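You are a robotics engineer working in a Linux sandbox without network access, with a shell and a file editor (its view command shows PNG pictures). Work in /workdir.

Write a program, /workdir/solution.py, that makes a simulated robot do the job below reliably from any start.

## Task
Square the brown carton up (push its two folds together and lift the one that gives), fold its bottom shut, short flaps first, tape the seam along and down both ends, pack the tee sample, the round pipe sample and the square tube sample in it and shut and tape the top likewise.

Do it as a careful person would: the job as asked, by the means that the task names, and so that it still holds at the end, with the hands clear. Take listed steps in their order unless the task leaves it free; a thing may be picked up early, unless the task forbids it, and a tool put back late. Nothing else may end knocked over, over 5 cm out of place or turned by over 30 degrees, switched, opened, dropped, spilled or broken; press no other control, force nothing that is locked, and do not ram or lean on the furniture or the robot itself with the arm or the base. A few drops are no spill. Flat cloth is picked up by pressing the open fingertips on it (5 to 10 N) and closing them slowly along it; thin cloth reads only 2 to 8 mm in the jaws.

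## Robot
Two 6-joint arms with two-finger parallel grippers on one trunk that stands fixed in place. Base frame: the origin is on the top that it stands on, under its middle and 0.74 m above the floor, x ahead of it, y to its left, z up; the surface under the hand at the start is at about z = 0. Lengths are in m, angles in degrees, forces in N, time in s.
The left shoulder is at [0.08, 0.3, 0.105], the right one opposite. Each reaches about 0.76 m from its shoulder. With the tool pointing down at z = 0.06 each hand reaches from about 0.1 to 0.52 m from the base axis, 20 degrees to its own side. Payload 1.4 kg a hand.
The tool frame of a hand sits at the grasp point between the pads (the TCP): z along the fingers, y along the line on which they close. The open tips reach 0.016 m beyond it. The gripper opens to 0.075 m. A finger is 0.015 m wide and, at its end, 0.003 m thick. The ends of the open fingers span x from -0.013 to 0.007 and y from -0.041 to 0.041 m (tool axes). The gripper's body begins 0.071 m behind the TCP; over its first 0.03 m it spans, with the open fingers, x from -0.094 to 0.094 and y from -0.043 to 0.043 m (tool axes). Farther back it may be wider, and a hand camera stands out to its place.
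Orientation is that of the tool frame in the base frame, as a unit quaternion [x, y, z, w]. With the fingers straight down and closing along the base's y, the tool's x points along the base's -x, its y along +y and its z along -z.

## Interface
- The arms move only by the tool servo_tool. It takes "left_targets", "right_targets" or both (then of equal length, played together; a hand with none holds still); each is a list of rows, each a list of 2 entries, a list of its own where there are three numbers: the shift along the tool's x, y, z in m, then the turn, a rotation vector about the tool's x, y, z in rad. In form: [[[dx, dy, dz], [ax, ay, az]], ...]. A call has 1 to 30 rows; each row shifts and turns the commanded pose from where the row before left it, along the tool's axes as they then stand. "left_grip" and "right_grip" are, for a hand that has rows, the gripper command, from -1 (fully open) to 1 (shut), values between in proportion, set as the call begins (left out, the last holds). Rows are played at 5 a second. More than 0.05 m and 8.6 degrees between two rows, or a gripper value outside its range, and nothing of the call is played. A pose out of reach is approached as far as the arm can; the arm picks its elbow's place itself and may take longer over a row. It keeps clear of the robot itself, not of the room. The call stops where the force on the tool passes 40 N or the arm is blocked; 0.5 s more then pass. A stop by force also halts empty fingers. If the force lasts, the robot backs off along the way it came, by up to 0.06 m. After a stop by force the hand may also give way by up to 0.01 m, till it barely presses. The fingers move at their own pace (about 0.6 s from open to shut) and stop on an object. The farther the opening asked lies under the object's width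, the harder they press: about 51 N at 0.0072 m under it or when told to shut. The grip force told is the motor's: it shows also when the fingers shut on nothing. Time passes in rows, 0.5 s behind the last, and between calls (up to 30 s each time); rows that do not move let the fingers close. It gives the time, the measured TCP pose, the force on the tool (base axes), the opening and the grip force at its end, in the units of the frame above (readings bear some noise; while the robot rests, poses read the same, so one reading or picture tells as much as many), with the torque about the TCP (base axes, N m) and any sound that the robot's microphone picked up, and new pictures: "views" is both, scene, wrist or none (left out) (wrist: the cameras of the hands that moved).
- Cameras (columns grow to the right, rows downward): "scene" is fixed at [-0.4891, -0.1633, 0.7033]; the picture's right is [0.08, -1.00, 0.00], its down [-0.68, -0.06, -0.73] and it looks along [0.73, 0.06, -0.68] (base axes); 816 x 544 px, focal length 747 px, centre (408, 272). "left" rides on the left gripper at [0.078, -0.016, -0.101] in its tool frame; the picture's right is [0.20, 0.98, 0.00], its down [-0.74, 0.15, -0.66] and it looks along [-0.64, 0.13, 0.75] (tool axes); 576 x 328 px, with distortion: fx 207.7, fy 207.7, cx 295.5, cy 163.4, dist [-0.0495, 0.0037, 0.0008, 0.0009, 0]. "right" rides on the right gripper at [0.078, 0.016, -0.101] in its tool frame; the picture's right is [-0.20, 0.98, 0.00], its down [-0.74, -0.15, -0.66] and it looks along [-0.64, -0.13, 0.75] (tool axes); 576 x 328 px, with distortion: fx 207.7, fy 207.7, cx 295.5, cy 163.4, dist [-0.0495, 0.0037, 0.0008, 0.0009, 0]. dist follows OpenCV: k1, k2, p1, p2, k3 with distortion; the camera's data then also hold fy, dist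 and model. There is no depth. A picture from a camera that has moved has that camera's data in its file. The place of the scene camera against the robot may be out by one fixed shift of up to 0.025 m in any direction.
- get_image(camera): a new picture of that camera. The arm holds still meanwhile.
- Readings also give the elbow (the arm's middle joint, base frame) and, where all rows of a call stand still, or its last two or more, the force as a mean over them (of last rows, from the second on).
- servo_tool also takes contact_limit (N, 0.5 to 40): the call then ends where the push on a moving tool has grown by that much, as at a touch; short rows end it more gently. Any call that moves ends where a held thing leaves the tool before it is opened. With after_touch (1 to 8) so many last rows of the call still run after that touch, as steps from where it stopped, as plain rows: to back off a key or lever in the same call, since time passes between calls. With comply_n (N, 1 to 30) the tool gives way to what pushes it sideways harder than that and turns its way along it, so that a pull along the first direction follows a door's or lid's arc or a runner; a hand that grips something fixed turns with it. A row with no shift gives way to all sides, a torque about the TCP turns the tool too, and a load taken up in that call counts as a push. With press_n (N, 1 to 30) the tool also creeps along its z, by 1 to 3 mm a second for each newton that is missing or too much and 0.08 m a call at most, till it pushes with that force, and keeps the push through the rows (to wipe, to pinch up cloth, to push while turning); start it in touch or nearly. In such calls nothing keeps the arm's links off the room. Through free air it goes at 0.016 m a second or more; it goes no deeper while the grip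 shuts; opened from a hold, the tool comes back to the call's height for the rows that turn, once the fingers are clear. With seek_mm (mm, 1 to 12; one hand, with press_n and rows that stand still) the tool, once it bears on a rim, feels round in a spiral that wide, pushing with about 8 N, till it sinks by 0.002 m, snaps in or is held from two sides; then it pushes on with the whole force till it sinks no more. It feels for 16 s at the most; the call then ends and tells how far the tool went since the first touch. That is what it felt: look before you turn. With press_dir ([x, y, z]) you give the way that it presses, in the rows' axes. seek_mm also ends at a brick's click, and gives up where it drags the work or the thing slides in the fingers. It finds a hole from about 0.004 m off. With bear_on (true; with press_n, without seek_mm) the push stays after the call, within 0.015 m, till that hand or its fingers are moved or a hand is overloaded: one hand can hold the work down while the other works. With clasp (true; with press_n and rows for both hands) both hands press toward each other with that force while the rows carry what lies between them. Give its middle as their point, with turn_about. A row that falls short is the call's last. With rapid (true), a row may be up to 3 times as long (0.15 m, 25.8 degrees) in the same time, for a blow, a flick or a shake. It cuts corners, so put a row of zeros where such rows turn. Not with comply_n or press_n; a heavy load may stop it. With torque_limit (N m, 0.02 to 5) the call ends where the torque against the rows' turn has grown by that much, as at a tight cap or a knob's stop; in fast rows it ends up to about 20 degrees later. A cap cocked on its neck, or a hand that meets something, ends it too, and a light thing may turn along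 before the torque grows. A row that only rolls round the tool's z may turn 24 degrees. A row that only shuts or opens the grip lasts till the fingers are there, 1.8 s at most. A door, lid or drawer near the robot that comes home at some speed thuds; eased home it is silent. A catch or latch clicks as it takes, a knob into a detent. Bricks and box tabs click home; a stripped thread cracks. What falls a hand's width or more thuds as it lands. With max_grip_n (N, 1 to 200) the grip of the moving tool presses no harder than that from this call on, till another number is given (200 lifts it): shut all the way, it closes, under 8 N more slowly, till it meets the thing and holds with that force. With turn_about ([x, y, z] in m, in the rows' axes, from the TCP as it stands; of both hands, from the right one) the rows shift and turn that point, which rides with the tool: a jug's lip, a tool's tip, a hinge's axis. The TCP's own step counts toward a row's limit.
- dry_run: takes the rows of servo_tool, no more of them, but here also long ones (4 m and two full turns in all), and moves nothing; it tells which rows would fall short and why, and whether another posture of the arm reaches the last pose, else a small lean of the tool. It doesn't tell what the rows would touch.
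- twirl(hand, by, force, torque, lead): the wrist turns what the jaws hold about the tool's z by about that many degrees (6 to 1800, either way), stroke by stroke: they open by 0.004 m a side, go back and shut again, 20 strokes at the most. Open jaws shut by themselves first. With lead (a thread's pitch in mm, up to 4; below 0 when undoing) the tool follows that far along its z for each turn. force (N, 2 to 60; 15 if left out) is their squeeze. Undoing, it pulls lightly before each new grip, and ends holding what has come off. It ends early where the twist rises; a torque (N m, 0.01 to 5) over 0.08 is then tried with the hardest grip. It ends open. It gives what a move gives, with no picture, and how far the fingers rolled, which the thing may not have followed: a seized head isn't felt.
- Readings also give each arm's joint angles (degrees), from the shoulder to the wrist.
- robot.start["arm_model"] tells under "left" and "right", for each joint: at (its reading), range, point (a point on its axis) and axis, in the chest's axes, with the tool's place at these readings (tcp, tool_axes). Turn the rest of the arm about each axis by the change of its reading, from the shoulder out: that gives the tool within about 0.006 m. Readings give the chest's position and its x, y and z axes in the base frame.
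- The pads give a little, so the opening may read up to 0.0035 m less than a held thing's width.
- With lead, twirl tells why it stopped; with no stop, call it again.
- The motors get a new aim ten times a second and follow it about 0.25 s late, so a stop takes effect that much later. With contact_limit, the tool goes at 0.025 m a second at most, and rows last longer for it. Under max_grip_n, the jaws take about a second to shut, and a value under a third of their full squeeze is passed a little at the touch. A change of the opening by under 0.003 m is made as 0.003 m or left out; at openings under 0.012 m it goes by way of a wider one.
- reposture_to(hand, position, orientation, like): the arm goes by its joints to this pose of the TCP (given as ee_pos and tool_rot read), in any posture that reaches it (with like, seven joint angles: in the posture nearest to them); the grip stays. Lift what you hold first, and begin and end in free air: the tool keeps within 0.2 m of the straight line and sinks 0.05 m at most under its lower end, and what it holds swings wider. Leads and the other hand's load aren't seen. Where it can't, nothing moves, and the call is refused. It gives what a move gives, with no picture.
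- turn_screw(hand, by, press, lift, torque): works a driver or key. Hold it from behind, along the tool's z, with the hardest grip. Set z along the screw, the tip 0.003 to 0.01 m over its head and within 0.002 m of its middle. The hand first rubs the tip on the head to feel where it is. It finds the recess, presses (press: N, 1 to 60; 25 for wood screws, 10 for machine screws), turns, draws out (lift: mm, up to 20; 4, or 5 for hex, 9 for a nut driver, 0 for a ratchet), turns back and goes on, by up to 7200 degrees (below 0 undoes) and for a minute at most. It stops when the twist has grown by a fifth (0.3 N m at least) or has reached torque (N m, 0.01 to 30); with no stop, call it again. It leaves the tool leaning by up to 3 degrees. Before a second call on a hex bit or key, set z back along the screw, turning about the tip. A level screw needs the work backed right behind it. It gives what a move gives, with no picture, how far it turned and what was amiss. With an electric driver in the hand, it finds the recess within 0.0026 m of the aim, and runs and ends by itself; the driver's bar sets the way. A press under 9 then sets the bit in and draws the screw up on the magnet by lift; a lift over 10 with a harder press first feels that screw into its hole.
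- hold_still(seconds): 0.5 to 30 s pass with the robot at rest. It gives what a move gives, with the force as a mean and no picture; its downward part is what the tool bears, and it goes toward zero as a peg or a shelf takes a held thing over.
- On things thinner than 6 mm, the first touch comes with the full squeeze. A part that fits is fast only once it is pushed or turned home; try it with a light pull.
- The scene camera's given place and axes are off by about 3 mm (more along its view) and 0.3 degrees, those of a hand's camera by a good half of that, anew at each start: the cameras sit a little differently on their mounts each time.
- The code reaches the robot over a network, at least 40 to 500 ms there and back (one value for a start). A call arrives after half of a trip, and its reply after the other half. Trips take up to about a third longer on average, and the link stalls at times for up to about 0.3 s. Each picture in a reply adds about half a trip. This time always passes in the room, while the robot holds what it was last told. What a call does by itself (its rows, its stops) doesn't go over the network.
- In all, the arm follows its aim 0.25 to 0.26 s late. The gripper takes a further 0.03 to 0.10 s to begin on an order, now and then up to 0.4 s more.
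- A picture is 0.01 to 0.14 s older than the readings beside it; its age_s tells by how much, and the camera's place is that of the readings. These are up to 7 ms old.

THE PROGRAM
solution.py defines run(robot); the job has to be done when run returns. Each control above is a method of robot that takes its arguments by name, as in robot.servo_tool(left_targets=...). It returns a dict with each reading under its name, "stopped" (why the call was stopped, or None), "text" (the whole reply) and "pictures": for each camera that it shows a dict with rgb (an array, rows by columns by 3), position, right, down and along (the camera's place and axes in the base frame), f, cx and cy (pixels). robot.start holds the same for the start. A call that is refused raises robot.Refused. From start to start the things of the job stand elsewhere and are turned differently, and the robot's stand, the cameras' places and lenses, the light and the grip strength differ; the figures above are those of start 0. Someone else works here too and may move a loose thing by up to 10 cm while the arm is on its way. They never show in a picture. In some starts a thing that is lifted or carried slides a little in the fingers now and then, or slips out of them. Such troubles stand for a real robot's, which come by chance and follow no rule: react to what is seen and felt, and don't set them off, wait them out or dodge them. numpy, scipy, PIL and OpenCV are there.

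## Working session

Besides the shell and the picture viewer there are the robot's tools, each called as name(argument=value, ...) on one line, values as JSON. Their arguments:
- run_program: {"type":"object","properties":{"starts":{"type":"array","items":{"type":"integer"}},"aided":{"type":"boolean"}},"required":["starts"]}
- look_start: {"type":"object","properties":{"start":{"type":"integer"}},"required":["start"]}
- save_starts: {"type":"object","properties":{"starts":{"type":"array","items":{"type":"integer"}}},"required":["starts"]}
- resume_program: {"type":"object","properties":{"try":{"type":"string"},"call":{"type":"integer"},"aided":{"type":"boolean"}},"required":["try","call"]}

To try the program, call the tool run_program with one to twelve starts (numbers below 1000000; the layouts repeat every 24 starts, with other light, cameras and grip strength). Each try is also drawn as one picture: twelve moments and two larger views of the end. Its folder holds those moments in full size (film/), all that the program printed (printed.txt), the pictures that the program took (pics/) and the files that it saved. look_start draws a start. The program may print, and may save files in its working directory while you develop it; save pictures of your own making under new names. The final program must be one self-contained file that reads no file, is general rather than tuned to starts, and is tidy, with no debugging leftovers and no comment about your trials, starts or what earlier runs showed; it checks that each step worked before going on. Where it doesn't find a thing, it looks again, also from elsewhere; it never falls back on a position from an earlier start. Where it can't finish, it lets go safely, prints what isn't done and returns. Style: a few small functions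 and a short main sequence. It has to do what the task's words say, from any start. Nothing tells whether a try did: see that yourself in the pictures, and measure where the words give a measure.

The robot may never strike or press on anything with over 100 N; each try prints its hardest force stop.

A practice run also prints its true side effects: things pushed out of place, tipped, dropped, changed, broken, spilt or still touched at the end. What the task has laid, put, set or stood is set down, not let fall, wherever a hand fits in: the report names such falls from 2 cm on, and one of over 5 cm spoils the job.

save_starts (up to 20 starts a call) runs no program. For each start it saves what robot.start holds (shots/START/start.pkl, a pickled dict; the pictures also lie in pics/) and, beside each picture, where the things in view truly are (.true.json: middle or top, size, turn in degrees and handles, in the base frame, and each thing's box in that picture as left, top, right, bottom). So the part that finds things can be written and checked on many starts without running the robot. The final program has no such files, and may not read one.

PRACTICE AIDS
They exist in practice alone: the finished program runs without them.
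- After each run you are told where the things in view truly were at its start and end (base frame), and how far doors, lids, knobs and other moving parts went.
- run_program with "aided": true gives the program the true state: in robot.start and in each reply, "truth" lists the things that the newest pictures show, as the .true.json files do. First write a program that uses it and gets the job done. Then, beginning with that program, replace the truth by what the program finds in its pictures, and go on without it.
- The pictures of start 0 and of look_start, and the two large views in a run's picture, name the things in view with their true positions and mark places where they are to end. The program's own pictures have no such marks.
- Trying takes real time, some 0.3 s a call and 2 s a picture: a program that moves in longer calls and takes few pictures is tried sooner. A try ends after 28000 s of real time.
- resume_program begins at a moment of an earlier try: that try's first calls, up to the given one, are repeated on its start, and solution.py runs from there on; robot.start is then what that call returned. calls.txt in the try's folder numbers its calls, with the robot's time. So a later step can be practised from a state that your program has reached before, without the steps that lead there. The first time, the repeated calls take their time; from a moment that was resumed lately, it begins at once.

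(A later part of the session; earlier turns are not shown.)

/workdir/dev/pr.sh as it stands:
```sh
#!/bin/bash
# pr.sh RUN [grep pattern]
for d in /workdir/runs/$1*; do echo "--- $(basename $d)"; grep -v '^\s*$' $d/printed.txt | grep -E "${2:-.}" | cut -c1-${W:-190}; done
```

run_program(starts=[0,12,2,17], aided=true)

```text
start 0: the program ran to its end; ended at 401 s after 248 calls; force stops 0; side effects: lab carton right is still touched; lab carton left is still touched; picture: runs/067_start0/film.png
truly, at the start (base frame, m): brown carton middle [0.103, -0.145, 0.002], turned -45.0 degrees; tee sample middle [0.693, -0.204, 0.018], turned -148.0 degrees; brown carton inside top [0.071, -0.176, 0.079], turned -45.0 degrees; round pipe sample middle [0.582, -0.17, 0.019], turned -133.0 degrees; square tube sample middle [0.753, -0.38, 0.015], turned 40.0 degrees; red tape gun middle [0.401, -0.41, 0.029], turned 50.0 degrees; brown carton back top flap middle [0.271, -0.188, 0.011], turned to 0.0 degrees (shut 90.0, open 0.0); brown carton back wall middle [0.209, -0.251, 0.011], turned to 178.0 degrees (shut 90.0, open 0.0); brown carton back bottom flap middle [0.146, -0.314, 0.011], turned to 0.0 degrees (shut 90.0, open 0.0); leaflet middle [0.404, 0.04, 0.133], turned -44.0 degrees; brown carton front top flap middle [0.165, -0.082, 0.002], turned to 0.0 degrees (shut 90.0, open 0.0); insulating tape middle [0.697, -0.477, 0.01], turned -51.0 degrees; brown carton left top flap middle [0.138, -0.06, 0.008], turned to 0.0 degrees (shut 90.0, open 0.0); brown carton left wall middle [0.078, -0.12, 0.008], turned to 2.0 degrees (shut 90.0, open 0.0); brown carton front bottom flap middle [0.04, -0.208, 0.002], turned to 0.0 degrees (shut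 90.0, open 0.0); brown carton left bottom flap middle [0.018, -0.18, 0.008], turned to 0.0 degrees (shut 90.0, open 0.0)
truly, at the end (base frame, m): brown carton middle [0.212, -0.122, 0.002], turned -67.0 degrees; tee sample middle [0.693, -0.204, 0.018], turned -148.0 degrees; round pipe sample middle [0.582, -0.17, 0.019], turned -133.0 degrees; square tube sample middle [0.753, -0.38, 0.015], turned 40.0 degrees; brown carton left wall middle [0.171, -0.023, 0.079], turned to 86.8 degrees (shut 90.0, open 0.0); brown carton right wall middle [0.257, -0.229, 0.079], turned to 86.8 degrees (shut 90.0, open 0.0); brown carton right bottom flap middle [0.178, -0.262, 0.078], turned to -0.0 degrees (shut 90.0, open 0.0); brown carton left bottom flap middle [0.093, -0.056, 0.079], turned to 1.0 degrees (shut 90.0, open 0.0); brown carton left top flap middle [0.25, 0.009, 0.079], turned to 1.4 degrees (shut 90.0, open 0.0); brown carton right top flap middle [0.335, -0.197, 0.078], turned to -0.0 degrees (shut 90.0, open 0.0); brown carton back wall middle [0.215, -0.13, 0.155], turned to 93.2 degrees (shut 90.0, open 0.0); brown carton back bottom flap middle [0.133, -0.164, 0.156], turned to -0.9 degrees (shut 90.0, open 0.0); brown carton front bottom flap middle [0.13, -0.156, 0.002], turned to 0.1 degrees (shut 90.0, open 0.0); brown carton front top flap middle [0.294, -0.088, 0.002], turned to 0.1 degrees (shut 90.0, open 0.0); brown carton back top flap middle [0.297, -0.096, 0.155], turned to 0.4 degrees (shut 90.0, open 0.0); leaflet middle [0.406, 0.041, 0.133], turned -45.0 degrees
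truly, parts that move: brown carton back top flap turns from 90 (shut) to 0 (open) degrees: 0 at the start, 0 to 0.4 on the way, 0.4 at the end; brown carton back wall turns from 90 (shut) to 0 (open) degrees: 178 at the start, 45 to 178 on the way, 93.2 at the end; brown carton back bottom flap turns from 90 (shut) to 0 (open) degrees: 0 at the start, -1 to 0 on the way, -0.9 at the end; brown carton front top flap turns from 90 (shut) to 0 (open) degrees: 0 at the start, 0 to 0.1 on the way, 0.1 at the end; brown carton left top flap turns from 90 (shut) to 0 (open) degrees: 0 at the start, 0 to 5.8 on the way, 1.4 at the end; brown carton left wall turns from 90 (shut) to 0 (open) degrees: 2 at the start, 2 to 135 on the way, 86.8 at the end; brown carton front bottom flap turns from 90 (shut) to 0 (open) degrees: 0 at the start, 0 to 0.1 on the way, 0.1 at the end; brown carton left bottom flap turns from 90 (shut) to 0 (open) degrees: 0 at the start, 0 to 1.4 on the way, 1 at the end

start 12: the program ran to its end; ended at 315 s after 222 calls; force stops 0; side effects: none; picture: runs/067_start12/film.png
truly, at the start (base frame, m): tee sample middle [0.763, -0.298, 0.018], turned 95.0 degrees; brown carton inside top [0.145, -0.155, 0.079], turned -72.0 degrees; round pipe sample middle [0.749, -0.124, 0.019], turned 77.0 degrees; square tube sample middle [0.68, -0.454, 0.015], turned -110.0 degrees; brown carton back top flap middle [0.318, -0.257, 0.011], turned to 0.0 degrees (shut 90.0, open 0.0); brown carton back wall middle [0.233, -0.284, 0.011], turned to 178.0 degrees (shut 90.0, open 0.0); red tape gun middle [0.471, -0.48, 0.029], turned 50.0 degrees; leaflet middle [0.466, 0.017, 0.133], turned -43.0 degrees; brown carton front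 top flap middle [0.273, -0.114, 0.002], turned to 0.0 degrees (shut 90.0, open 0.0); brown carton back bottom flap middle [0.149, -0.311, 0.011], turned to 0.0 degrees (shut 90.0, open 0.0); brown carton left top flap middle [0.258, -0.082, 0.008], turned to 0.0 degrees (shut 90.0, open 0.0); brown carton left wall middle [0.177, -0.108, 0.008], turned to 2.0 degrees (shut 90.0, open 0.0); brown carton front bottom flap middle [0.103, -0.168, 0.002], turned to 0.0 degrees (shut 90.0, open 0.0); brown carton left bottom flap middle [0.096, -0.133, 0.008], turned to 0.0 degrees (shut 90.0, open 0.0)
truly, at the end (base frame, m): brown carton middle [0.174, 0.029, 0.002], turned -68.0 degrees; tee sample middle [0.763, -0.298, 0.018], turned 95.0 degrees; brown carton inside top [0.133, 0.012, 0.079], turned -68.0 degrees; round pipe sample middle [0.749, -0.124, 0.019], turned 77.0 degrees; square tube sample middle [0.68, -0.454, 0.015], turned -110.0 degrees; brown carton back bottom flap middle [0.139, -0.12, 0.089], turned to 0.0 degrees (shut 90.0, open 0.0); brown carton back wall middle [0.221, -0.087, 0.089], turned to 146.3 degrees (shut 90.0, open 0.0); brown carton right bottom flap middle [0.16, -0.163, 0.044], turned to -0.0 degrees (shut 90.0, open 0.0); brown carton back top flap middle [0.303, -0.053, 0.089], turned to 0.0 degrees (shut 90.0, open 0.0); brown carton left wall middle [0.156, 0.074, 0.047], turned to 33.7 degrees (shut 90.0, open 0.0); brown carton left bottom flap middle [0.077, 0.042, 0.046], turned to 1.4 degrees (shut 90.0, open 0.0); brown carton left top flap middle [0.235, 0.106, 0.046], turned to 1.4 degrees (shut 90.0, open 0.0); brown carton front bottom flap middle [0.092, -0.004, 0.002], turned to 0.1 degrees (shut 90.0, open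 0.0); brown carton front top flap middle [0.256, 0.062, 0.002], turned to 0.1 degrees (shut 90.0, open 0.0); leaflet middle [0.484, 0.026, 0.133], turned -48.0 degrees; red tape gun middle [0.447, -0.558, 0.029], turned 47.0 degrees
truly, parts that move: brown carton back top flap turns from 90 (shut) to 0 (open) degrees: 0 at the start, 0 to 0 on the way, 0 at the end; brown carton back wall turns from 90 (shut) to 0 (open) degrees: 178 at the start, 85.5 to 178 on the way, 146.3 at the end; brown carton front top flap turns from 90 (shut) to 0 (open) degrees: 0 at the start, 0 to 0.1 on the way, 0.1 at the end; brown carton back bottom flap turns from 90 (shut) to 0 (open) degrees: 0 at the start, 0 to 0 on the way, 0 at the end; brown carton left top flap turns from 90 (shut) to 0 (open) degrees: 0 at the start, 0 to 4.1 on the way, 1.4 at the end; brown carton left wall turns from 90 (shut) to 0 (open) degrees: 2 at the start, 2 to 94.5 on the way, 33.7 at the end; brown carton front bottom flap turns from 90 (shut) to 0 (open) degrees: 0 at the start, 0 to 0.1 on the way, 0.1 at the end; brown carton left bottom flap turns from 90 (shut) to 0 (open) degrees: 0 at the start, 0 to 1.6 on the way, 1.4 at the end

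start 2: the program ran to its end; ended at 194 s after 145 calls; force stops 0; side effects: none; picture: runs/067_start2/film.png
truly, at the start (base frame, m): brown carton middle [0.127, -0.162, 0.002], turned -49.0 degrees; tee sample middle [0.682, -0.295, 0.018], turned 40.0 degrees; brown carton inside top [0.093, -0.192, 0.079], turned -49.0 degrees; round pipe sample middle [0.562, -0.283, 0.019], turned -63.0 degrees; square tube sample middle [0.789, -0.232, 0.015], turned 58.0 degrees; red tape gun middle [0.436, -0.445, 0.029], turned 50.0 degrees; brown carton back top flap middle [0.292, -0.217, 0.011], turned to 0.0 degrees (shut 90.0, open 0.0); leaflet middle [0.356, 0.05, 0.133], turned -33.0 degrees; brown carton back wall middle [0.225, -0.276, 0.011], turned to 178.0 degrees (shut 90.0, open 0.0); brown carton back bottom flap middle [0.158, -0.334, 0.011], turned to 0.0 degrees (shut 90.0, open 0.0); brown carton front top flap middle [0.194, -0.104, 0.002], turned to 0.0 degrees (shut 90.0, open 0.0); brown carton left top flap middle [0.168, -0.08, 0.008], turned to 0.0 degrees (shut 90.0, open 0.0); brown carton left wall middle [0.104, -0.136, 0.008], turned to 2.0 degrees (shut 90.0, open 0.0); brown carton front bottom flap middle [0.06, -0.221, 0.002], turned to 0.0 degrees (shut 90.0, open 0.0); brown carton left bottom flap middle [0.04, -0.192, 0.008], turned to 0.0 degrees (shut 90.0, open 0.0); insulating tape middle [0.732, -0.513, 0.01], turned -51.0 degrees
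truly, at the end (base frame, m): brown carton middle [0.224, -0.188, 0.002], turned -54.0 degrees; tee sample middle [0.682, -0.295, 0.018], turned 40.0 degrees; brown carton inside top [0.188, -0.215, 0.079], turned -54.0 degrees; round pipe sample middle [0.53, -0.195, 0.019], turned -59.0 degrees; square tube sample middle [0.789, -0.232, 0.015], turned 58.0 degrees; brown carton left wall middle [0.203, -0.16, 0.008], turned to 2.0 degrees (shut 90.0, open 0.0); brown carton right wall middle [0.334, -0.337, 0.004], turned to 2.0 degrees (shut 90.0, open 0.0); brown carton left top flap middle [0.272, -0.11, 0.008], turned to 0.0 degrees (shut 90.0, open 0.0); brown carton left bottom flap middle [0.135, -0.21, 0.008], turned to 0.0 degrees (shut 90.0, open 0.0); brown carton right bottom flap middle [0.265, -0.388, 0.004], turned to -0.0 degrees (shut 90.0, open 0.0); brown carton right top flap middle [0.402, -0.287, 0.004], turned to -0.0 degrees (shut 90.0, open 0.0); brown carton back wall middle [0.313, -0.309, 0.011], turned to 178.0 degrees (shut 90.0, open 0.0); brown carton front top flap middle [0.296, -0.136, 0.002], turned to 0.1 degrees (shut 90.0, open 0.0); brown carton front bottom flap middle [0.153, -0.241, 0.002], turned to 0.0 degrees (shut 90.0, open 0.0); brown carton back bottom flap middle [0.241, -0.362, 0.011], turned to 0.0 degrees (shut 90.0, open 0.0); brown carton back top flap middle [0.384, -0.256, 0.011], turned to 0.0 degrees (shut 90.0, open 0.0)
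truly, parts that move: brown carton back top flap turns from 90 (shut) to 0 (open) degrees: 0 at the start, 0 to 0 on the way, 0 at the end; brown carton back wall turns from 90 (shut) to 0 (open) degrees: 178 at the start, 178 to 178 on the way, 178 at the end; brown carton back bottom flap turns from 90 (shut) to 0 (open) degrees: 0 at the start, 0 to 0 on the way, 0 at the end; brown carton front top flap turns from 90 (shut) to 0 (open) degrees: 0 at the start, 0 to 0.1 on the way, 0.1 at the end; brown carton left top flap turns from 90 (shut) to 0 (open) degrees: 0 at the start, 0 to 0 on the way, 0 at the end; brown carton left wall turns from 90 (shut) to 0 (open) degrees: 2 at the start, 2 to 2 on the way, 2 at the end; brown carton front bottom flap turns from 90 (shut) to 0 (open) degrees: 0 at the start, 0 to 0 on the way, 0 at the end; brown carton left bottom flap turns from 90 (shut) to 0 (open) degrees: 0 at the start, 0 to 0 on the way, 0 at the end

start 17: the program ran to its end; ended at 378 s after 246 calls; force stops 0; side effects: none; picture: runs/067_start17/film.png
truly, at the start (base frame, m): tee sample middle [0.764, -0.163, 0.018], turned 61.0 degrees; round pipe sample middle [0.401, -0.194, 0.019], turned 144.0 degrees; square tube sample middle [0.627, -0.312, 0.015], turned 58.0 degrees; brown carton back top flap middle [0.34, -0.267, 0.011], turned to 0.0 degrees (shut 90.0, open 0.0); brown carton right wall middle [0.27, -0.332, 0.004], turned to 2.0 degrees (shut 90.0, open 0.0); brown carton back wall middle [0.257, -0.299, 0.011], turned to 178.0 degrees (shut 90.0, open 0.0); red tape gun middle [0.471, -0.48, 0.029], turned 50.0 degrees; brown carton front top flap middle [0.285, -0.127, 0.002], turned to 0.0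 degrees (shut 90.0, open 0.0); brown carton right bottom flap middle [0.191, -0.363, 0.004], turned to -0.0 degrees (shut 90.0, open 0.0); brown carton back bottom flap middle [0.174, -0.332, 0.011], turned to 0.0 degrees (shut 90.0, open 0.0); brown carton left top flap middle [0.269, -0.096, 0.008], turned to 0.0 degrees (shut 90.0, open 0.0); brown carton left wall middle [0.189, -0.127, 0.008], turned to 2.0 degrees (shut 90.0, open 0.0); leaflet middle [0.475, 0.077, 0.133], turned -49.0 degrees; brown carton front bottom flap middle [0.12, -0.192, 0.002], turned to 0.0 degrees (shut 90.0, open 0.0); brown carton left bottom flap middle [0.11, -0.158, 0.008], turned to 0.0 degrees (shut 90.0, open 0.0)
truly, at the end (base frame, m): tee sample middle [0.764, -0.163, 0.018], turned 61.0 degrees; round pipe sample middle [0.256, -0.495, 0.019], turned 137.0 degrees; square tube sample middle [0.627, -0.312, 0.015], turned 58.0 degrees; brown carton back bottom flap middle [0.144, -0.122, 0.085], turned to -0.0 degrees (shut 90.0, open 0.0); brown carton back wall middle [0.226, -0.089, 0.085], turned to 148.3 degrees (shut 90.0, open 0.0); brown carton right bottom flap middle [0.165, -0.165, 0.041], turned to -0.0 degrees (shut 90.0, open 0.0); brown carton right wall middle [0.244, -0.133, 0.042], turned to 31.7 degrees (shut 90.0, open 0.0); brown carton back top flap middle [0.309, -0.056, 0.085], turned to 0.0 degrees (shut 90.0, open 0.0); brown carton right top flap middle [0.323, -0.101, 0.041], turned to -0.0 degrees (shut 90.0, open 0.0); brown carton left wall middle [0.161, 0.073, 0.045], turned to 31.7 degrees (shut 90.0, open 0.0); brown carton left top flap middle [0.239, 0.104, 0.044], turned to 1.3 degrees (shut 90.0, open 0.0); brown carton front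 bottom flap middle [0.096, -0.004, 0.002], turned to 0.0 degrees (shut 90.0, open 0.0); brown carton front top flap middle [0.261, 0.062, 0.002], turned to 0.1 degrees (shut 90.0, open 0.0); leaflet middle [0.475, 0.077, 0.133], turned -49.0 degrees
truly, parts that move: brown carton back top flap turns from 90 (shut) to 0 (open) degrees: 0 at the start, 0 to 0 on the way, 0 at the end; brown carton right wall turns from 90 (shut) to 0 (open) degrees: 2 at the start, 2 to 92.8 on the way, 31.7 at the end; brown carton back wall turns from 90 (shut) to 0 (open) degrees: 178 at the start, 87.2 to 178 on the way, 148.3 at the end; brown carton front top flap turns from 90 (shut) to 0 (open) degrees: 0 at the start, 0 to 0.1 on the way, 0.1 at the end; brown carton right bottom flap turns from 90 (shut) to 0 (open) degrees: -0 at the start, -0 to -0 on the way, -0 at the end; brown carton back bottom flap turns from 90 (shut) to 0 (open) degrees: 0 at the start, 0 to 0 on the way, -0 at the end; brown carton left top flap turns from 90 (shut) to 0 (open) degrees: 0 at the start, 0 to 7.2 on the way, 1.3 at the end; brown carton left wall turns from 90 (shut) to 0 (open) degrees: 2 at the start, 2 to 92.8 on the way, 31.7 at the end
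```

```bash
cd /workdir && for s in 0 12; do dev/pr.sh 067_start$s | awk '/== survey/{f=1} f'; done
```

```text
== survey @27 t57 W2.0 C(156,-198,6)(-45,0,0)
place (259,-199) -60
turn (273,-216) -83
#31 find tape gun 3v 0.53 (401,-413,49)  err (0,-3)(-1)
spot tape gun (452,-557,29) 0.013
#57 find tape gun 3v 0.61 (459,-561,25)  err (1,0)(0)
== clear @57 t95 W2.0 C(156,-198,6)(-45,0,0)
#64 find carton 3v 0.93 (103,-144,-45,2,0,1,-1,-1)  err (1,1)(0,0)
#82 find carton 3v 0.93 (236,-187,-60,2,0,1,-1,0)  err (1,1)(0,0)
#87 find carton 3v 0.92 (236,-187,-60,2,0,1,0,0)  err (1,1)(0,0)
#105 find carton 3v 0.92 (248,-194,-61,2,0,1,0,0)  err (1,1)(0,0)
#110 find carton 3v 0.93 (248,-194,-61,2,0,1,-1,0)  err (1,1)(0,0)
#126 find carton 3v 0.92 (249,-195,-61,2,0,1,0,0)  err (1,1)(0,0)
#131 find carton 3v 0.89 (250,-195,-61,2,0,1,0,0)  err (1,1)(0,0)
#153 a2 F5 |r p(374,-427,23) e(5,-5,1) a(-1,-1,0) F(8,-13,0) g0 W2.0 C(284,-259,7)(-61,0,0)
#154 a2 F10 |r p(374,-426,23) e(4,-4,1) a(-1,-1,0) F(8,-13,0) g0 W2.0 C(284,-258,7)(-60,0,0)
#155 a2 F16 |r p(373,-424,23) e(3,-2,0) a(-1,-1,0) F(11,-19,0) g0 W2.0 C(284,-258,7)(-61,0,0)
#156 a2 F22 |r p(371,-422,22) e(1,0,0) a(-1,-1,0) F(11,-24,0) g0 W2.0 C(284,-258,7)(-60,0,0)
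#157 a2 F28 |r p(373,-420,22) e(3,2,0) a(-1,-1,-1) F(12,-26,4) g0 W2.0 C(285,-257,7)(-60,0,0)
#158 a5 F28 |r p(378,-419,25) e(8,4,-5) a(-1,-2,0) F(8,-18,-2) g0 W2.7 C(287,-256,7)(-59,0,0)
#159 a8 F28 |r p(381,-417,29) e(11,5,-9) a(0,-2,0) F(9,-17,-2) g0 W4.2 C(288,-255,9)(-59,0,0)
#160 a11 F26 |r p(378,-415,38) e(8,7,-8) a(1,-2,-1) F(12,-22,0) g0 W8.4 C(288,-254,15)(-59,0,0)
#161 a15 F24 |r p(377,-411,54) e(8,9,-2) a(2,-2,-1) F(12,-20,1) g0 W14.7 C(288,-253,23)(-59,0,0)
#162 a20 F20 |r p(372,-406,74) e(5,11,5) a(3,-2,-1) F(10,-18,3) g0 W22.7 C(286,-250,33)(-59,0,0)
#163 a28 F16 |r p(365,-400,95) e(1,12,7) a(3,-1,0) F(10,-17,5) g0 W31.5 C(281,-247,43)(-59,0,0)
#164 a38 F12 |r p(353,-390,116) e(-4,9,5) a(3,0,0) F(7,-15,7) g0 W41.1 C(275,-242,53)(-60,0,0)
#165 a50 F9 |r p(338,-365,141) e(-7,13,7) a(3,0,0) F(6,-9,9) g0 W56.0 C(269,-231,66)(-60,0,0)
#166 a62 F7 |r p(326,-343,155) e(-6,11,4) a(3,0,1) F(5,-8,8) g0 W67.1 C(263,-220,74)(-60,0,0)
#167 a76 F5 |r p(309,-314,165) e(-7,11,1) a(3,1,1) F(4,-5,5) g0 W81.6 C(254,-205,79)(-60,1,0)
#168 a90 F4 |r p(288,-291,167) e(-10,2,-1) a(1,2,0) F(4,-6,5) g0 W93.2 T6/-0/0/0 C(243,-193,80)(-62,1,0)
#175 find carton 3v 0.84 (248,-193,-61,42,0,1,1,1) g0 err (1,2)(0,-1)
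#180 find carton 3v 0.81 (248,-194,-61,42,0,1,2,1)  err (1,1)(0,0)
#189 lean46.9525765587583 |r p(352,-384,109) e(-5,5,-7) a(1,2,0) F(1,-3,-4) g0 W46.0 T1/-0/?/0 C(270,-238,58)(-62,0,0)
#190 lean55 |r p(343,-369,123) e(-6,6,-6) a(2,2,1) F(1,-5,-1) g0 W54.9 T1/-0/?/0 C(266,-230,65)(-62,0,0)
#191 lean70 |r p(325,-338,143) e(-7,6,-4) a(2,2,0) F(1,-5,-1) g0 W70.7 T1/-0/?/0 C(257,-215,75)(-62,0,0)
#192 lean85 |r p(306,-304,150) e(-8,7,-6) a(2,3,1) F(2,-3,4) g0 W87.1 T1/-0/?/0 C(248,-197,79)(-62,1,0)
#193 lean88 |r p(302,-298,149) e(-7,6,-7) a(2,3,1) F(5,-4,8) g0 W90.0 T4/-0/?/0 C(246,-194,80)(-62,1,0)
#196 lean100 |r p(282,-274,140) e(-13,3,-14) a(1,5,0) F(4,-1,6) g0 W91.9 T1/-0/?/0 C(228,-166,79)(-63,0,0)
#197 lean115 |r p(266,-245,133) e(-10,-1,-9) a(0,4,0) F(5,-1,6) g0 W100.5 T1/-0/?/0 C(216,-141,77)(-63,0,0)
#198 lean130 |r p(256,-218,118) e(-4,-2,-3) a(0,2,0) F(0,-2,7) g0 W112.3 T1/-0/?/0 C(207,-122,73)(-63,0,0)
#199 lean142 |r p(246,-198,93) e(-4,-2,-5) a(0,2,0) F(2,-1,4) g0 W125.9 T1/-0/?/0 C(201,-109,64)(-63,0,0)
#201 held |r p(246,-198,92) e(-4,-1,-6) a(-1,2,0) F(2,-1,4) g0 W126.3 T1/-0/?/0 C(201,-109,64)(-63,0,0)
#206 find carton 3v 0.71 (224,-146,-63,81,-1,1,2,2) g0 err (2,0)(0,1)
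#211 find carton 3v 0.65 (223,-146,-62,81,-1,1,2,2)  err (2,0)(0,1)
#220 lean85.7971530268898 |r p(281,-258,153) e(-4,6,-3) a(2,1,0) F(-2,-4,-5) g0 W86.3 T1/-0/0/0 C(224,-151,79)(-63,0,0)
#221 lean85 |r p(280,-255,151) e(-7,11,-4) a(3,2,0) F(0,1,2) g0 W88.3 T1/-0/0/0 C(223,-148,79)(-63,0,0)
#222 lean88 |r p(276,-248,149) e(-7,10,-7) a(3,3,1) F(1,-4,5) g0 W90.9 T6/-0/0/0 C(221,-146,79)(-63,0,0)
#225 lean100 |r p(259,-222,141) e(-10,8,-13) a(2,4,0) F(-1,-4,-1) g0 W103.0 T1/-0/0/0 C(212,-128,77)(-63,0,0)
#226 lean115 |r p(244,-195,133) e(-7,2,-9) a(0,3,0) F(2,-2,5) g0 W113.4 T1/-0/0/0 C(204,-112,72)(-63,0,0)
#227 lean130 |r p(233,-171,116) e(-3,-4,-5) a(-1,1,0) F(2,-1,6) g0 W126.3 T1/-0/0/0 C(197,-99,64)(-63,0,0)
#228 lean153.3345625460156 |r p(229,-164,88) e(10,-29,15) a(-8,-3,1) F(4,-5,14) g0 W135.0 B1/-0/0/-1 T2/-0/0/0 C(199,-84,57)(-67,0,0)
#230 held |r p(228,-164,87) e(10,-29,14) a(-8,-4,1) F(4,-4,15) g0 W135.0 B1/-0/0/-1 T2/-0/0/0 C(199,-84,57)(-67,0,0)
#235 find carton 3v 0.78 (215,-124,-68,94,-1,1,2,1) g0 err (3,0)(0,1)
== square @235 t373 W92.9 B1/-0/0/-1 T1/-0/0/0 C(211,-120,79)(-68,0,0)
#pins {'left': ('(5,23,13)', 0.02), 'right': ('(132,26,14)', 0.002)}
#240 find carton 3v 0.77 (214,-124,-68,94,1,-1,1,1)  err (2,-1)(0,1)
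   >>#246 ["right hand out of reach, approached as far as the arm can: row 1 (row 1: the arm would meet the robot's body; short by 0.008 m and 2.0 degrees)"]
TROUBLE a move was stopped: None ['job:1498', 'swing:1381', 'clasp:1344', 'play:1427']
== end @248 t400 W86.8 B1/-0/0/-1 T1/-0/0/0 C(214,-126,79)(-67,0,0)
== survey @27 t58 W2.0 C(211,-213,6)(-72,0,0)
place (271,-196) -61
turn (317,-271) -89
#31 find tape gun 3v 0.72 (471,-484,49)  err (0,-4)(-1)
spot tape gun (441,-555,53) -0.012
#56 find tape gun 3v 0.76 (446,-561,47)  err (-1,-3)(0)
== clear @56 t90 W2.0 C(210,-213,6)(-72,0,0)
#61 find carton 3v 0.89 (187,-141,-72,1,0,0,-1,-1)  err (-1,0)(0,-1)
#80 find carton 3v 0.88 (250,-185,-66,2,0,0,0,0)  err (-2,0)(0,0)
#85 find carton 3v 0.89 (250,-186,-66,2,0,1,0,0)  err (-2,-1)(0,0)
#104 find carton 3v 0.89 (258,-190,-64,3,0,1,0,0)  err (-2,0)(0,1)
#109 find carton 3v 0.88 (258,-190,-64,2,0,1,-1,0)  err (-1,0)(0,0)
#127 find carton 3v 0.86 (259,-190,-64,3,0,1,-1,-1)  err (-2,0)(0,1)
#132 find carton 3v 0.93 (260,-189,-63,2,0,1,1,0)  err (-1,1)(0,0)
#154 a2 F5 |r p(376,-428,21) e(5,-7,0) a(-1,-2,0) F(6,-13,-1) g0 W2.0 C(294,-255,6)(-62,0,0)
#155 a2 F10 |r p(375,-426,21) e(4,-5,-1) a(-1,-2,0) F(8,-13,-1) g0 W2.0 C(296,-254,6)(-63,0,0)
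#156 a2 F16 |r p(374,-425,20) e(3,-4,-1) a(-1,-1,0) F(10,-19,0) g0 W2.0 C(297,-254,6)(-64,0,0)
#157 a2 F22 |r p(372,-423,21) e(1,-2,-1) a(-1,-1,-1) F(11,-22,0) g0 W2.4 C(297,-253,7)(-64,0,0)
#158 a2 F28 |r p(371,-421,19) e(0,0,-2) a(-1,-1,0) F(13,-29,0) g0 W2.2 C(297,-252,7)(-64,0,0)
#159 a5 F28 |r p(376,-419,25) e(5,2,-4) a(-1,-1,0) F(9,-20,-3) g0 W4.2 C(299,-251,9)(-63,0,0)
#160 a8 F28 |r p(376,-418,34) e(5,3,-4) a(0,-1,-1) F(9,-20,-2) g0 W7.5 C(299,-251,13)(-63,0,0)
#161 a11 F26 |r p(374,-416,44) e(3,4,-1) a(1,-1,-1) F(12,-25,2) g0 W11.7 C(298,-250,19)(-63,0,0)
#162 a15 F24 |r p(371,-413,59) e(1,7,3) a(2,-1,-1) F(10,-22,3) g0 W17.9 C(297,-248,27)(-63,0,0)
#163 a20 F20 |r p(368,-407,76) e(-1,9,7) a(3,-1,-1) F(9,-19,4) g0 W24.7 C(296,-245,35)(-63,0,0)
#164 a28 F16 |r p(364,-399,96) e(-1,11,8) a(3,-1,0) F(10,-17,6) g0 W33.2 C(293,-241,45)(-63,0,0)
#165 a38 F12 |r p(355,-387,116) e(-4,11,5) a(3,0,0) F(8,-13,6) g0 W42.3 C(289,-235,54)(-64,0,0)
#166 a50 F9 |r p(342,-362,140) e(-6,15,7) a(3,0,1) F(5,-9,9) g0 W56.8 C(283,-224,66)(-64,0,0)
#167 a62 F7 |r p(331,-338,154) e(-5,14,4) a(3,0,1) F(5,-7,7) g0 W68.6 C(277,-212,74)(-64,0,0)
#168 a76 F5 |r p(311,-309,164) e(-10,12,0) a(3,1,1) F(5,-5,5) g0 W83.0 C(267,-197,79)(-65,0,0)
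#169 a90 F4 |r p(291,-285,165) e(-13,4,-3) a(1,2,0) F(5,-6,4) g0 W94.3 T3/-0/0/0 C(257,-186,80)(-67,1,0)
#176 find carton 3v 0.75 (263,-187,-65,43,0,1,1,1) g0 err (0,1)(0,0)
#181 find carton 3v 0.75 (261,-186,-64,43,0,1,2,2)  err (-2,2)(1,0)
#190 lean48.10017497497464 |r p(353,-380,114) e(-5,6,-4) a(1,2,0) F(1,-4,-2) g0 W47.4 T1/-0/?/0 C(283,-232,59)(-65,0,0)
#191 lean55 |r p(346,-366,125) e(-6,7,-3) a(1,2,0) F(1,-5,-1) g0 W55.2 T1/-0/?/0 C(280,-225,65)(-65,0,0)
#192 lean70 |r p(331,-335,144) e(-6,7,-3) a(1,2,0) F(0,-4,0) g0 W70.6 T1/-0/?/0 C(272,-209,75)(-65,0,0)
#193 lean85 |r p(313,-297,151) e(-8,11,-4) a(2,2,1) F(0,-3,3) g0 W88.3 T1/-0/?/0 C(263,-189,80)(-65,1,0)
#194 lean88 |r p(309,-292,151) e(-8,9,-5) a(2,3,1) F(3,-4,7) g0 W90.8 T4/-0/?/0 C(262,-187,80)(-65,1,0)
#197 lean100 |r p(287,-264,138) e(-17,9,-16) a(3,6,0) F(2,-2,2) g0 W61.9 T1/-0/?/0 C(227,-126,70)(-65,0,0)
#198 lean115 |r p(277,-238,134) e(-10,0,-8) a(0,3,0) F(2,-2,4) g0 W55.4 T1/-0/?/0 C(207,-101,65)(-62,0,0)
#199 lean130 |r p(269,-211,116) e(-4,-3,-5) a(-1,1,0) F(2,-1,4) g0 W44.4 B2/-0/0/0 T1/-0/?/0 C(210,-59,56)(-68,0,0)
#200 lean142 |r p(260,-191,96) e(-4,-2,-3) a(-1,1,0) F(2,-2,4) g0 W34.2 B2/-0/0/0 T1/-0/?/0 C(198,-30,46)(-68,0,0)
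#202 held |r p(260,-190,94) e(-4,-1,-4) a(-1,1,0) F(1,-2,3) g0 W33.7 B1/-0/0/0 T1/-0/?/0 C(197,-29,45)(-68,0,0)
#207 NOT FOUND carton 3v
#210 NOT FOUND carton 5v
#213 NOT FOUND carton 7v
#216 NOT FOUND carton 9v
#219 NOT FOUND carton 11v
#222 NOT FOUND carton 13v
TROUBLE the carton is not to be seen ['job:1497', 'square_up:1307', 'lean_over:1296']
== end @222 t314 W33.7 B1/-0/0/0 T1/?/0/0 C(197,-29,45)(-68,0,0)
```

```bash
cd /workdir && dev/pr.sh 067_start2 | tail -32; dev/pr.sh 067_start17 | grep -v '^#[0-9]* a[0-9]' | tail -52
```

```text
--- 067_start2
#0 find leaflet 3v 0.60 (354,55,-34)  err (-2,5)(-1)
#7 find carton 6v 0.92 (129,-160,-49,3,0,1,-1,-1)  err (2,2)(0,1)
#7 find leaflet 6v 0.58 (359,51,-33)  err (3,1)(0)
#17 find carton 5v 0.89 (129,-159,-49,3,0,0,0,-1)  err (2,4)(0,1)
#17 find tape gun 11v 0.73 (436,-445,51)  err (0,0)(1)
#17 find leaflet 8v 0.65 (360,51,-33)  err (4,1)(0)
#ID (555,-280,0) [('rou', 0.87, '(564,-282,-2)')]
#ID (685,-290,0) [('rou', 0.87, '(564,-282,-2)'), ('tee', 0.84, '(685,-296,39)')]
#ID (735,-510,0) [('rou', 0.87, '(564,-282,-2)'), ('tee', 0.84, '(685,-296,39)')]
#ID (790,-240,0) [('rou', 0.87, '(564,-282,-2)'), ('tee', 0.84, '(685,-296,39)'), ('squ', 0.78, '(796,-233,58)')]
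== survey @27 t53 W2.0 C(176,-219,6)(-49,0,0)
place (235,-191) -52
turn (260,-238) -78
#31 find tape gun 3v 0.59 (434,-447,49)  err (-2,-2)(-1)
spot tape gun (432,-622,18) -0.001
#55 find tape gun 3v 0.54 (437,-623,13)  err (-3,3)(0)
#59 find round pipe sample 3v 0.79 (562,-281,6)  err (0,2)(69)
spot round pipe sample (531,-194,6) 0.015
#84 find round pipe sample 3v 0.78 (532,-191,5)  err (2,4)(64)
== clear @84 t123 W2.0 C(176,-219,6)(-49,0,0)
#90 find carton 3v 0.90 (129,-160,-49,1,0,1,-3,-2)  err (2,3)(0,-1)
#108 find carton 3v 0.94 (214,-185,-53,2,0,1,-1,0)  err (1,2)(0,0)
#113 find carton 3v 0.91 (215,-185,-53,2,0,1,-1,-1)  err (1,2)(0,0)
#129 find carton 3v 0.88 (225,-187,-54,2,0,1,-1,-1)  err (1,2)(0,0)
#134 find carton 3v 0.92 (225,-187,-54,2,0,1,0,0)  err (1,1)(0,0)
   >>#144 ["left hand out of reach, approached as far as the arm can: row 2 (row 2: the arm would meet the robot's body; short by 0.004 m and 1.0 degrees)"]
TROUBLE a move was stopped: None ['job:1497', 'square_up:1303', 'push_folds:1246', 'press:606', 'move:589', 'play:1427']
== end @145 t194 W2.0 C(269,-249,6)(-54,0,0)
--- 067_start17
#0 find leaflet 3v 0.47 (482,83,-48)  err (7,6)(1)
#7 find carton 6v 0.89 (204,-159,-69,2,0,1,0,0)  err (1,0)(0,0)
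#7 find leaflet 6v 0.56 (474,78,-49)  err (-1,1)(0)
#17 find carton 5v 0.94 (201,-161,-69,2,0,0,-1,0)  err (-1,-1)(0,0)
#17 find tape gun 11v 0.75 (469,-481,51)  err (-2,-1)(1)
#17 find leaflet 8v 0.68 (473,75,-49)  
#ID (620,-315,0) [('squ', 0.89, '(628,-312,58)')]
#ID (760,-165,0) [('squ', 0.89, '(628,-312,58)'), ('tee', 0.75, '(767,-159,62)')]
#ID (760,-545,0) [('squ', 0.89, '(628,-312,58)'), ('tee', 0.75, '(767,-159,62)')]
#ID (400,-190,0) [('squ', 0.89, '(628,-312,58)'), ('tee', 0.75, '(767,-159,62)'), ('rou', 0.72, '(398,-192,-69)')]
== survey @27 t60 W2.0 C(230,-230,6)(-69,0,0)
place (272,-192) -60
turn (271,-106) -61
#31 find tape gun 3v 0.65 (469,-483,49)  err (-2,-3)(-1)
spot tape gun (445,-564,30) 0.015
#56 find tape gun 3v 0.61 (451,-568,26)  err (-1,0)(1)
#60 find round pipe sample 3v 0.78 (401,-191,19)  err (0,3)(55)
spot round pipe sample (252,-487,18) 0.018
#86 find round pipe sample 3v 0.81 (250,-486,22)  err (-1,0)(58)
== clear @86 t136 W2.0 C(230,-230,6)(-69,0,0)
#91 find carton 3v 0.92 (201,-159,-68,1,0,1,-1,-1)  err (-2,1)(0,-1)
#110 find carton 3v 0.91 (254,-182,-64,2,0,1,-1,-1)  err (-2,1)(0,0)
#115 find carton 3v 0.92 (255,-183,-64,2,0,1,0,0)  err (-1,1)(0,0)
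#131 find carton 3v 0.90 (262,-186,-63,2,0,1,0,0)  err (-2,1)(0,0)
#136 find carton 3v 0.92 (263,-187,-63,2,0,1,-1,-1)  err (-1,0)(0,0)
#152 find carton 3v 0.91 (264,-187,-63,2,0,1,-1,-1)  err (-1,1)(0,0)
#157 find carton 3v 0.91 (264,-187,-63,2,0,1,0,0)  err (-1,1)(0,0)
#200 find carton 3v 0.82 (261,-186,-63,41,0,1,1,2) g0 err (-1,1)(0,0)
#205 find carton 3v 0.81 (260,-186,-63,42,0,1,2,2)  err (-2,1)(0,0)
#214 lean46.728983806902114 |r p(360,-385,108) e(-5,0,-7) a(1,2,0) F(0,-4,-3) g0 W45.8 T1/-0/?/0 C(286,-233,57)(-63,0,0)
#215 lean55 |r p(351,-369,123) e(-6,2,-6) a(1,2,0) F(1,-5,-1) g0 W54.9 T1/-0/?/0 C(282,-226,65)(-63,0,0)
#216 lean70 |r p(333,-336,142) e(-8,4,-5) a(1,2,0) F(1,-5,0) g0 W71.5 T1/-0/?/0 C(274,-209,75)(-63,0,0)
#217 lean85 |r p(314,-300,149) e(-9,5,-6) a(2,3,1) F(2,-4,2) g0 W88.4 T1/-0/?/0 C(265,-191,80)(-63,1,0)
#218 lean88 |r p(311,-295,149) e(-8,3,-7) a(2,3,0) F(3,-4,7) g0 W90.6 T5/-0/?/0 C(263,-188,80)(-63,1,0)
#221 lean100 |r p(288,-265,135) e(-17,6,-19) a(2,6,0) F(3,-2,4) g0 W59.5 T1/-0/?/0 C(226,-124,68)(-63,0,0)
#222 lean115 |r p(277,-240,130) e(-11,-3,-12) a(0,4,0) F(2,-2,5) g0 W50.9 B1/-0/0/-0 T1/-0/?/0 C(213,-96,62)(-64,0,0)
#223 lean130 |r p(272,-216,117) e(-1,-7,-4) a(-2,1,0) F(2,-1,4) g0 W43.0 B2/-0/0/-0 T1/-0/?/0 C(215,-61,55)(-67,0,0)
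#224 lean142 |r p(261,-195,94) e(-2,-6,-4) a(-1,1,0) F(1,-2,5) g0 W32.5 B2/-0/0/-0 T1/-0/?/0 C(203,-31,44)(-68,0,0)
#226 held |r p(261,-194,93) e(-2,-5,-6) a(-1,1,-1) F(1,-1,4) g0 W31.7 B1/-0/0/-0 T1/-0/?/0 C(202,-30,43)(-68,0,0)
#231 NOT FOUND carton 3v
#234 NOT FOUND carton 5v
#237 NOT FOUND carton 7v
#240 NOT FOUND carton 9v
#243 NOT FOUND carton 11v
#246 NOT FOUND carton 13v
TROUBLE the carton is not to be seen ['job:1497', 'square_up:1307', 'lean_over:1296']
== end @246 t377 W31.7 T1/-0/0/0 C(202,-30,43)(-68,0,0)
```

```bash
cd /workdir && cat dev/p12.py; ls runs | tr '\n' ' ' | cut -c1-1200; echo; grep -l 135 dev/p1*.py; cat runs/031*/printed.txt | grep -v '^\s*$' | cut -c1-170 | head -50
```

```text
P0=V(0,0,.016)
def fold(th): return V(.11+.15*np.cos(rad(th)),0,.004+.15*np.sin(rad(th)))
def W(b):
    N=b.truth_now
    return 180-N['brown carton back wall']['now'] if 'brown carton back wall' in N else N['brown carton left wall']['now']
def cf(b):
    t=b.truth['brown carton'];return T((*t['centre'][:2],0),rz(t['yaw']))
def job(b):
    b.quiet=False;C=cf(b);u=C[:3,0]
    for i in range(4): b.move(R,b.goal[R],'hold',wait=28)
    b.push[R]=[];g=b.goal[R]
    for th in(80,65,50,35,20): b.move(R,shift(g,*(C[:3,:3]@(fold(th)-fold(90))+u*.0003*(90-th))),f'back{th}',ds=.01)
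    b.move(R,shift(b.goal[R],*(u*.02+V(0,0,.02))),'wait',wait=25,views='scene')
    C=cf(b);w=W(b);PC=V(0,.008,-.004)
    O=C[:3,:3]@ry(-20)@down(90,15)
    PC[1]*=np.sign((O.T@-u)[1])
    at=lambda th,dx=0:T(xf(C,fold(th)+V(dx+.003,0,.003)),O)@T(-PC)
    b.move(R,at(w,.02),'pre');b.move(R,at(w,0),'at',ds=.005)
    for th,h,n in((w+5,4,2),(55,5,3),(70,5,4),(85,5,7),(88,4,12)):
        b.push[R]=[(-u*h+V(0,0,-n),PC)];b.play({R:line(b.goal[R],at(th),.008)},tag=f'th{th}')
    b.push[L]=[];b.move(L,shift(b.goal[L],*(-u*.02+V(0,0,.02))),'Lout',views='scene')
    b.travel(L,fk(L,V(-40,-25,110,55,0,0)),'Laway',views='scene')
    for th,h,n in((100,2,10),(115,1,7),(130,0,5),(145,0,4)):
        b.push[R]=[(-u*h+V(0,0,-n),PC)];b.play({R:line(b.goal[R],at(th),.008)},tag=f'th{th}',views='scene' if th>140 else 'none')
    b.push[R]=[]
    for th in(130,115,100,85,70): b.move(R,at(th,.003),f'back{th}',ds=.01)
    b.move(R,shift(b.goal[R],*(u*.02+V(0,0,.02))),'wait',wait=25,views='scene')
003_start1 004_start0 005_start0 006_start0 007_start22 008_start22 009_start22 010_start22 011_start22 012_start22 013_start22 014_start22 014_start46 015_start15 016_start15 017_start15 018_start15 019_start15 020_start15 021_start12 022_start12 023_start12 024_start12 025_start12 026_start12 027_start12 028_start12 029_start12 030_start12 031_start12 032_start12 033_start12 034_start12 035_start12 036_start12 037_start12 038_start12 039_start12 040_start12 041_start12 042_start12 043_start12 044_start12 045_start12 046_start12 047_start12 048_start12 049_start12 050_start12 051_start12 052_start12 053_start12 054_start12 055_start12 056_start12 057_start12 058_start12 059_start12 060_start12 061_start12 062_start12 064_start0 064_start12 064_start13 064_start34 065_start0 065_start1 065_start12 065_start19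 065_start22 065_start23 066_start0 066_start12 066_start16 066_start19 066_start22 067_start0 067_start12 067_start17 067_start2 

#85 hold t144 |r p(208,-103,96) e(2,-6,3) a(-1,-1,0) F(2,-1,5) g0 W135.0 B3/-0/0/-1 T2/-0/?/0 C(216,-84,2)y-69t0
#86 hold t150 |r p(208,-103,95) e(2,-6,3) a(-1,-1,0) F(2,-2,5) g0 W135.0 B3/-0/0/-1 T2/-0/?/0 C(216,-84,2)y-70t0
#87 back130 t152 |r p(218,-127,127) e(2,-3,3) a(-1,-1,0) F(-2,1,-4) g0 W118.2 B1/-0/0/-1 T1/-0/?/0 C(214,-82,2)y-69t0
#88 back115 t153 |r p(227,-156,147) e(-1,-1,2) a(0,0,0) F(-1,1,-3) g0 W103.6 B1/-0/0/-1 T1/-0/?/0 C(214,-82,2)y-69t0
#89 back100 t155 |r p(239,-190,159) e(-2,-1,2) a(0,0,0) F(2,6,3) g0 W92.7 B1/-0/0/-1 T1/-0/?/0 C(214,-82,2)y-69t0
#90 back85 t156 |r p(253,-227,161) e(-2,0,2) a(0,0,0) F(2,4,5) g0 W92.5 B1/-0/0/-1 T1/-0/?/0 C(214,-82,2)y-69t0
#91 wait t158 |r p(264,-256,181) e(-2,-1,3) a(0,-1,0) F(0,1,-3) g0 W92.5 B1/-0/0/-1 T1/-0/?/0 C(214,-82,2)y-69t0
   carton (213,-79,79) (-69,-1,0) W92
#92 pre t162 |r p(231,-232,73) e(-1,-1,-1) a(0,0,0) F(1,1,2) g0 W92.5 B1/-0/0/-1 T1/-0/?/0 C(214,-82,2)y-69t0
#93 pre t168 |l p(134,48,74) e(-1,-3,3) a(-1,1,0) F(-4,1,-3) g0 W92.5 B1/-0/0/-1 T1/-0/?/0 C(214,-82,2)y-69t0
#94 in t170 |l p(142,28,72) e(-1,0,0) a(0,0,0) F(-3,5,-2) g0 |r p(224,-208,71) e(0,0,-3) a(0,0,0) F(5,-4,2) g0 W92.5 B1/-0/0/-1 T1/-0/?/0 C(214,-82,2)y-69t0
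#95 clasp t171 |l p(150,22,77) e(7,-6,5) a(-2,-1,1) F(-4,8,-2) g0 |r p(220,-204,72) e(-3,4,-1) a(1,1,0) F(4,-5,1) g0 W89.6 B1/-0/0/-1 T1/-0/?/0 C(214,-81,2)y-70t0
   carton (214,-81,79) (-70,0,0) W90
#96 slide t175 |l p(208,-96,77) e(4,1,6) a(-1,-1,1) F(-5,12,-1) g0 |r p(306,-318,68) e(-7,1,-3) a(-1,3,0) F(-1,1,0) g0 W81.7 B1/1/0/-1 T1/?/?/0 C(279,-184,2)y-66t0
   carton (284,-194,77) (-67,3,-1) W82
#97 lift t176 |l p(210,-96,87) e(6,0,-10) a(1,0,1) F(-2,5,-6) g0 |r p(308,-318,90) e(-5,0,-6) a(0,2,0) F(2,-2,-4) g0 W78.8 B1/1/0/-1 T1/?/?/0 C(279,-186,16)y-66t5
   carton (287,-195,91) (-67,0,-4) W79
#98 lift t177 |l p(211,-96,111) e(7,0,-11) a(1,0,2) F(-1,6,-5) g0 |r p(308,-318,115) e(-5,1,-6) a(0,2,0) F(3,-2,-4) g0 W78.0 B1/1/0/-1 T1/?/?/0 C(271,-189,37)y-66t14
   carton (291,-194,110) (-68,0,-14) W78
#99 lift t179 |l p(217,-105,147) e(13,-9,0) a(-1,-2,2) F(0,2,-4) g0 |r p(301,-310,143) e(-12,8,-3) a(3,4,0) F(1,-1,-5) g0 W60.3 B1/1/0/-1 T1/?/?/0 C(277,-179,39)y-68t19
   carton (283,-195,112) (-69,-10,-2) W60
#100 lift t180 |l p(220,-110,175) e(17,-14,4) a(-3,-3,2) F(1,1,-4) g0 |r p(299,-308,170) e(-14,11,-1) a(3,4,0) F(0,0,-4) g0 W56.8 B1/1/0/-1 T1/?/?/0 C(276,-177,45)y-68t23
   carton (281,-193,118) (-70,-13,-2) W57
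#101 lift t182 |l p(222,-112,202) e(18,-16,5) a(-3,-3,2) F(0,1,-4) g0 |r p(302,-307,200) e(-11,12,3) a(3,3,0) F(-3,3,-4) g0 W79.0 B1/1/0/-1 T1/-0/?/0 C(268,-156,2)y-71t0
   carton (273,-170,77) (-71,3,0) W79
END call 101
```

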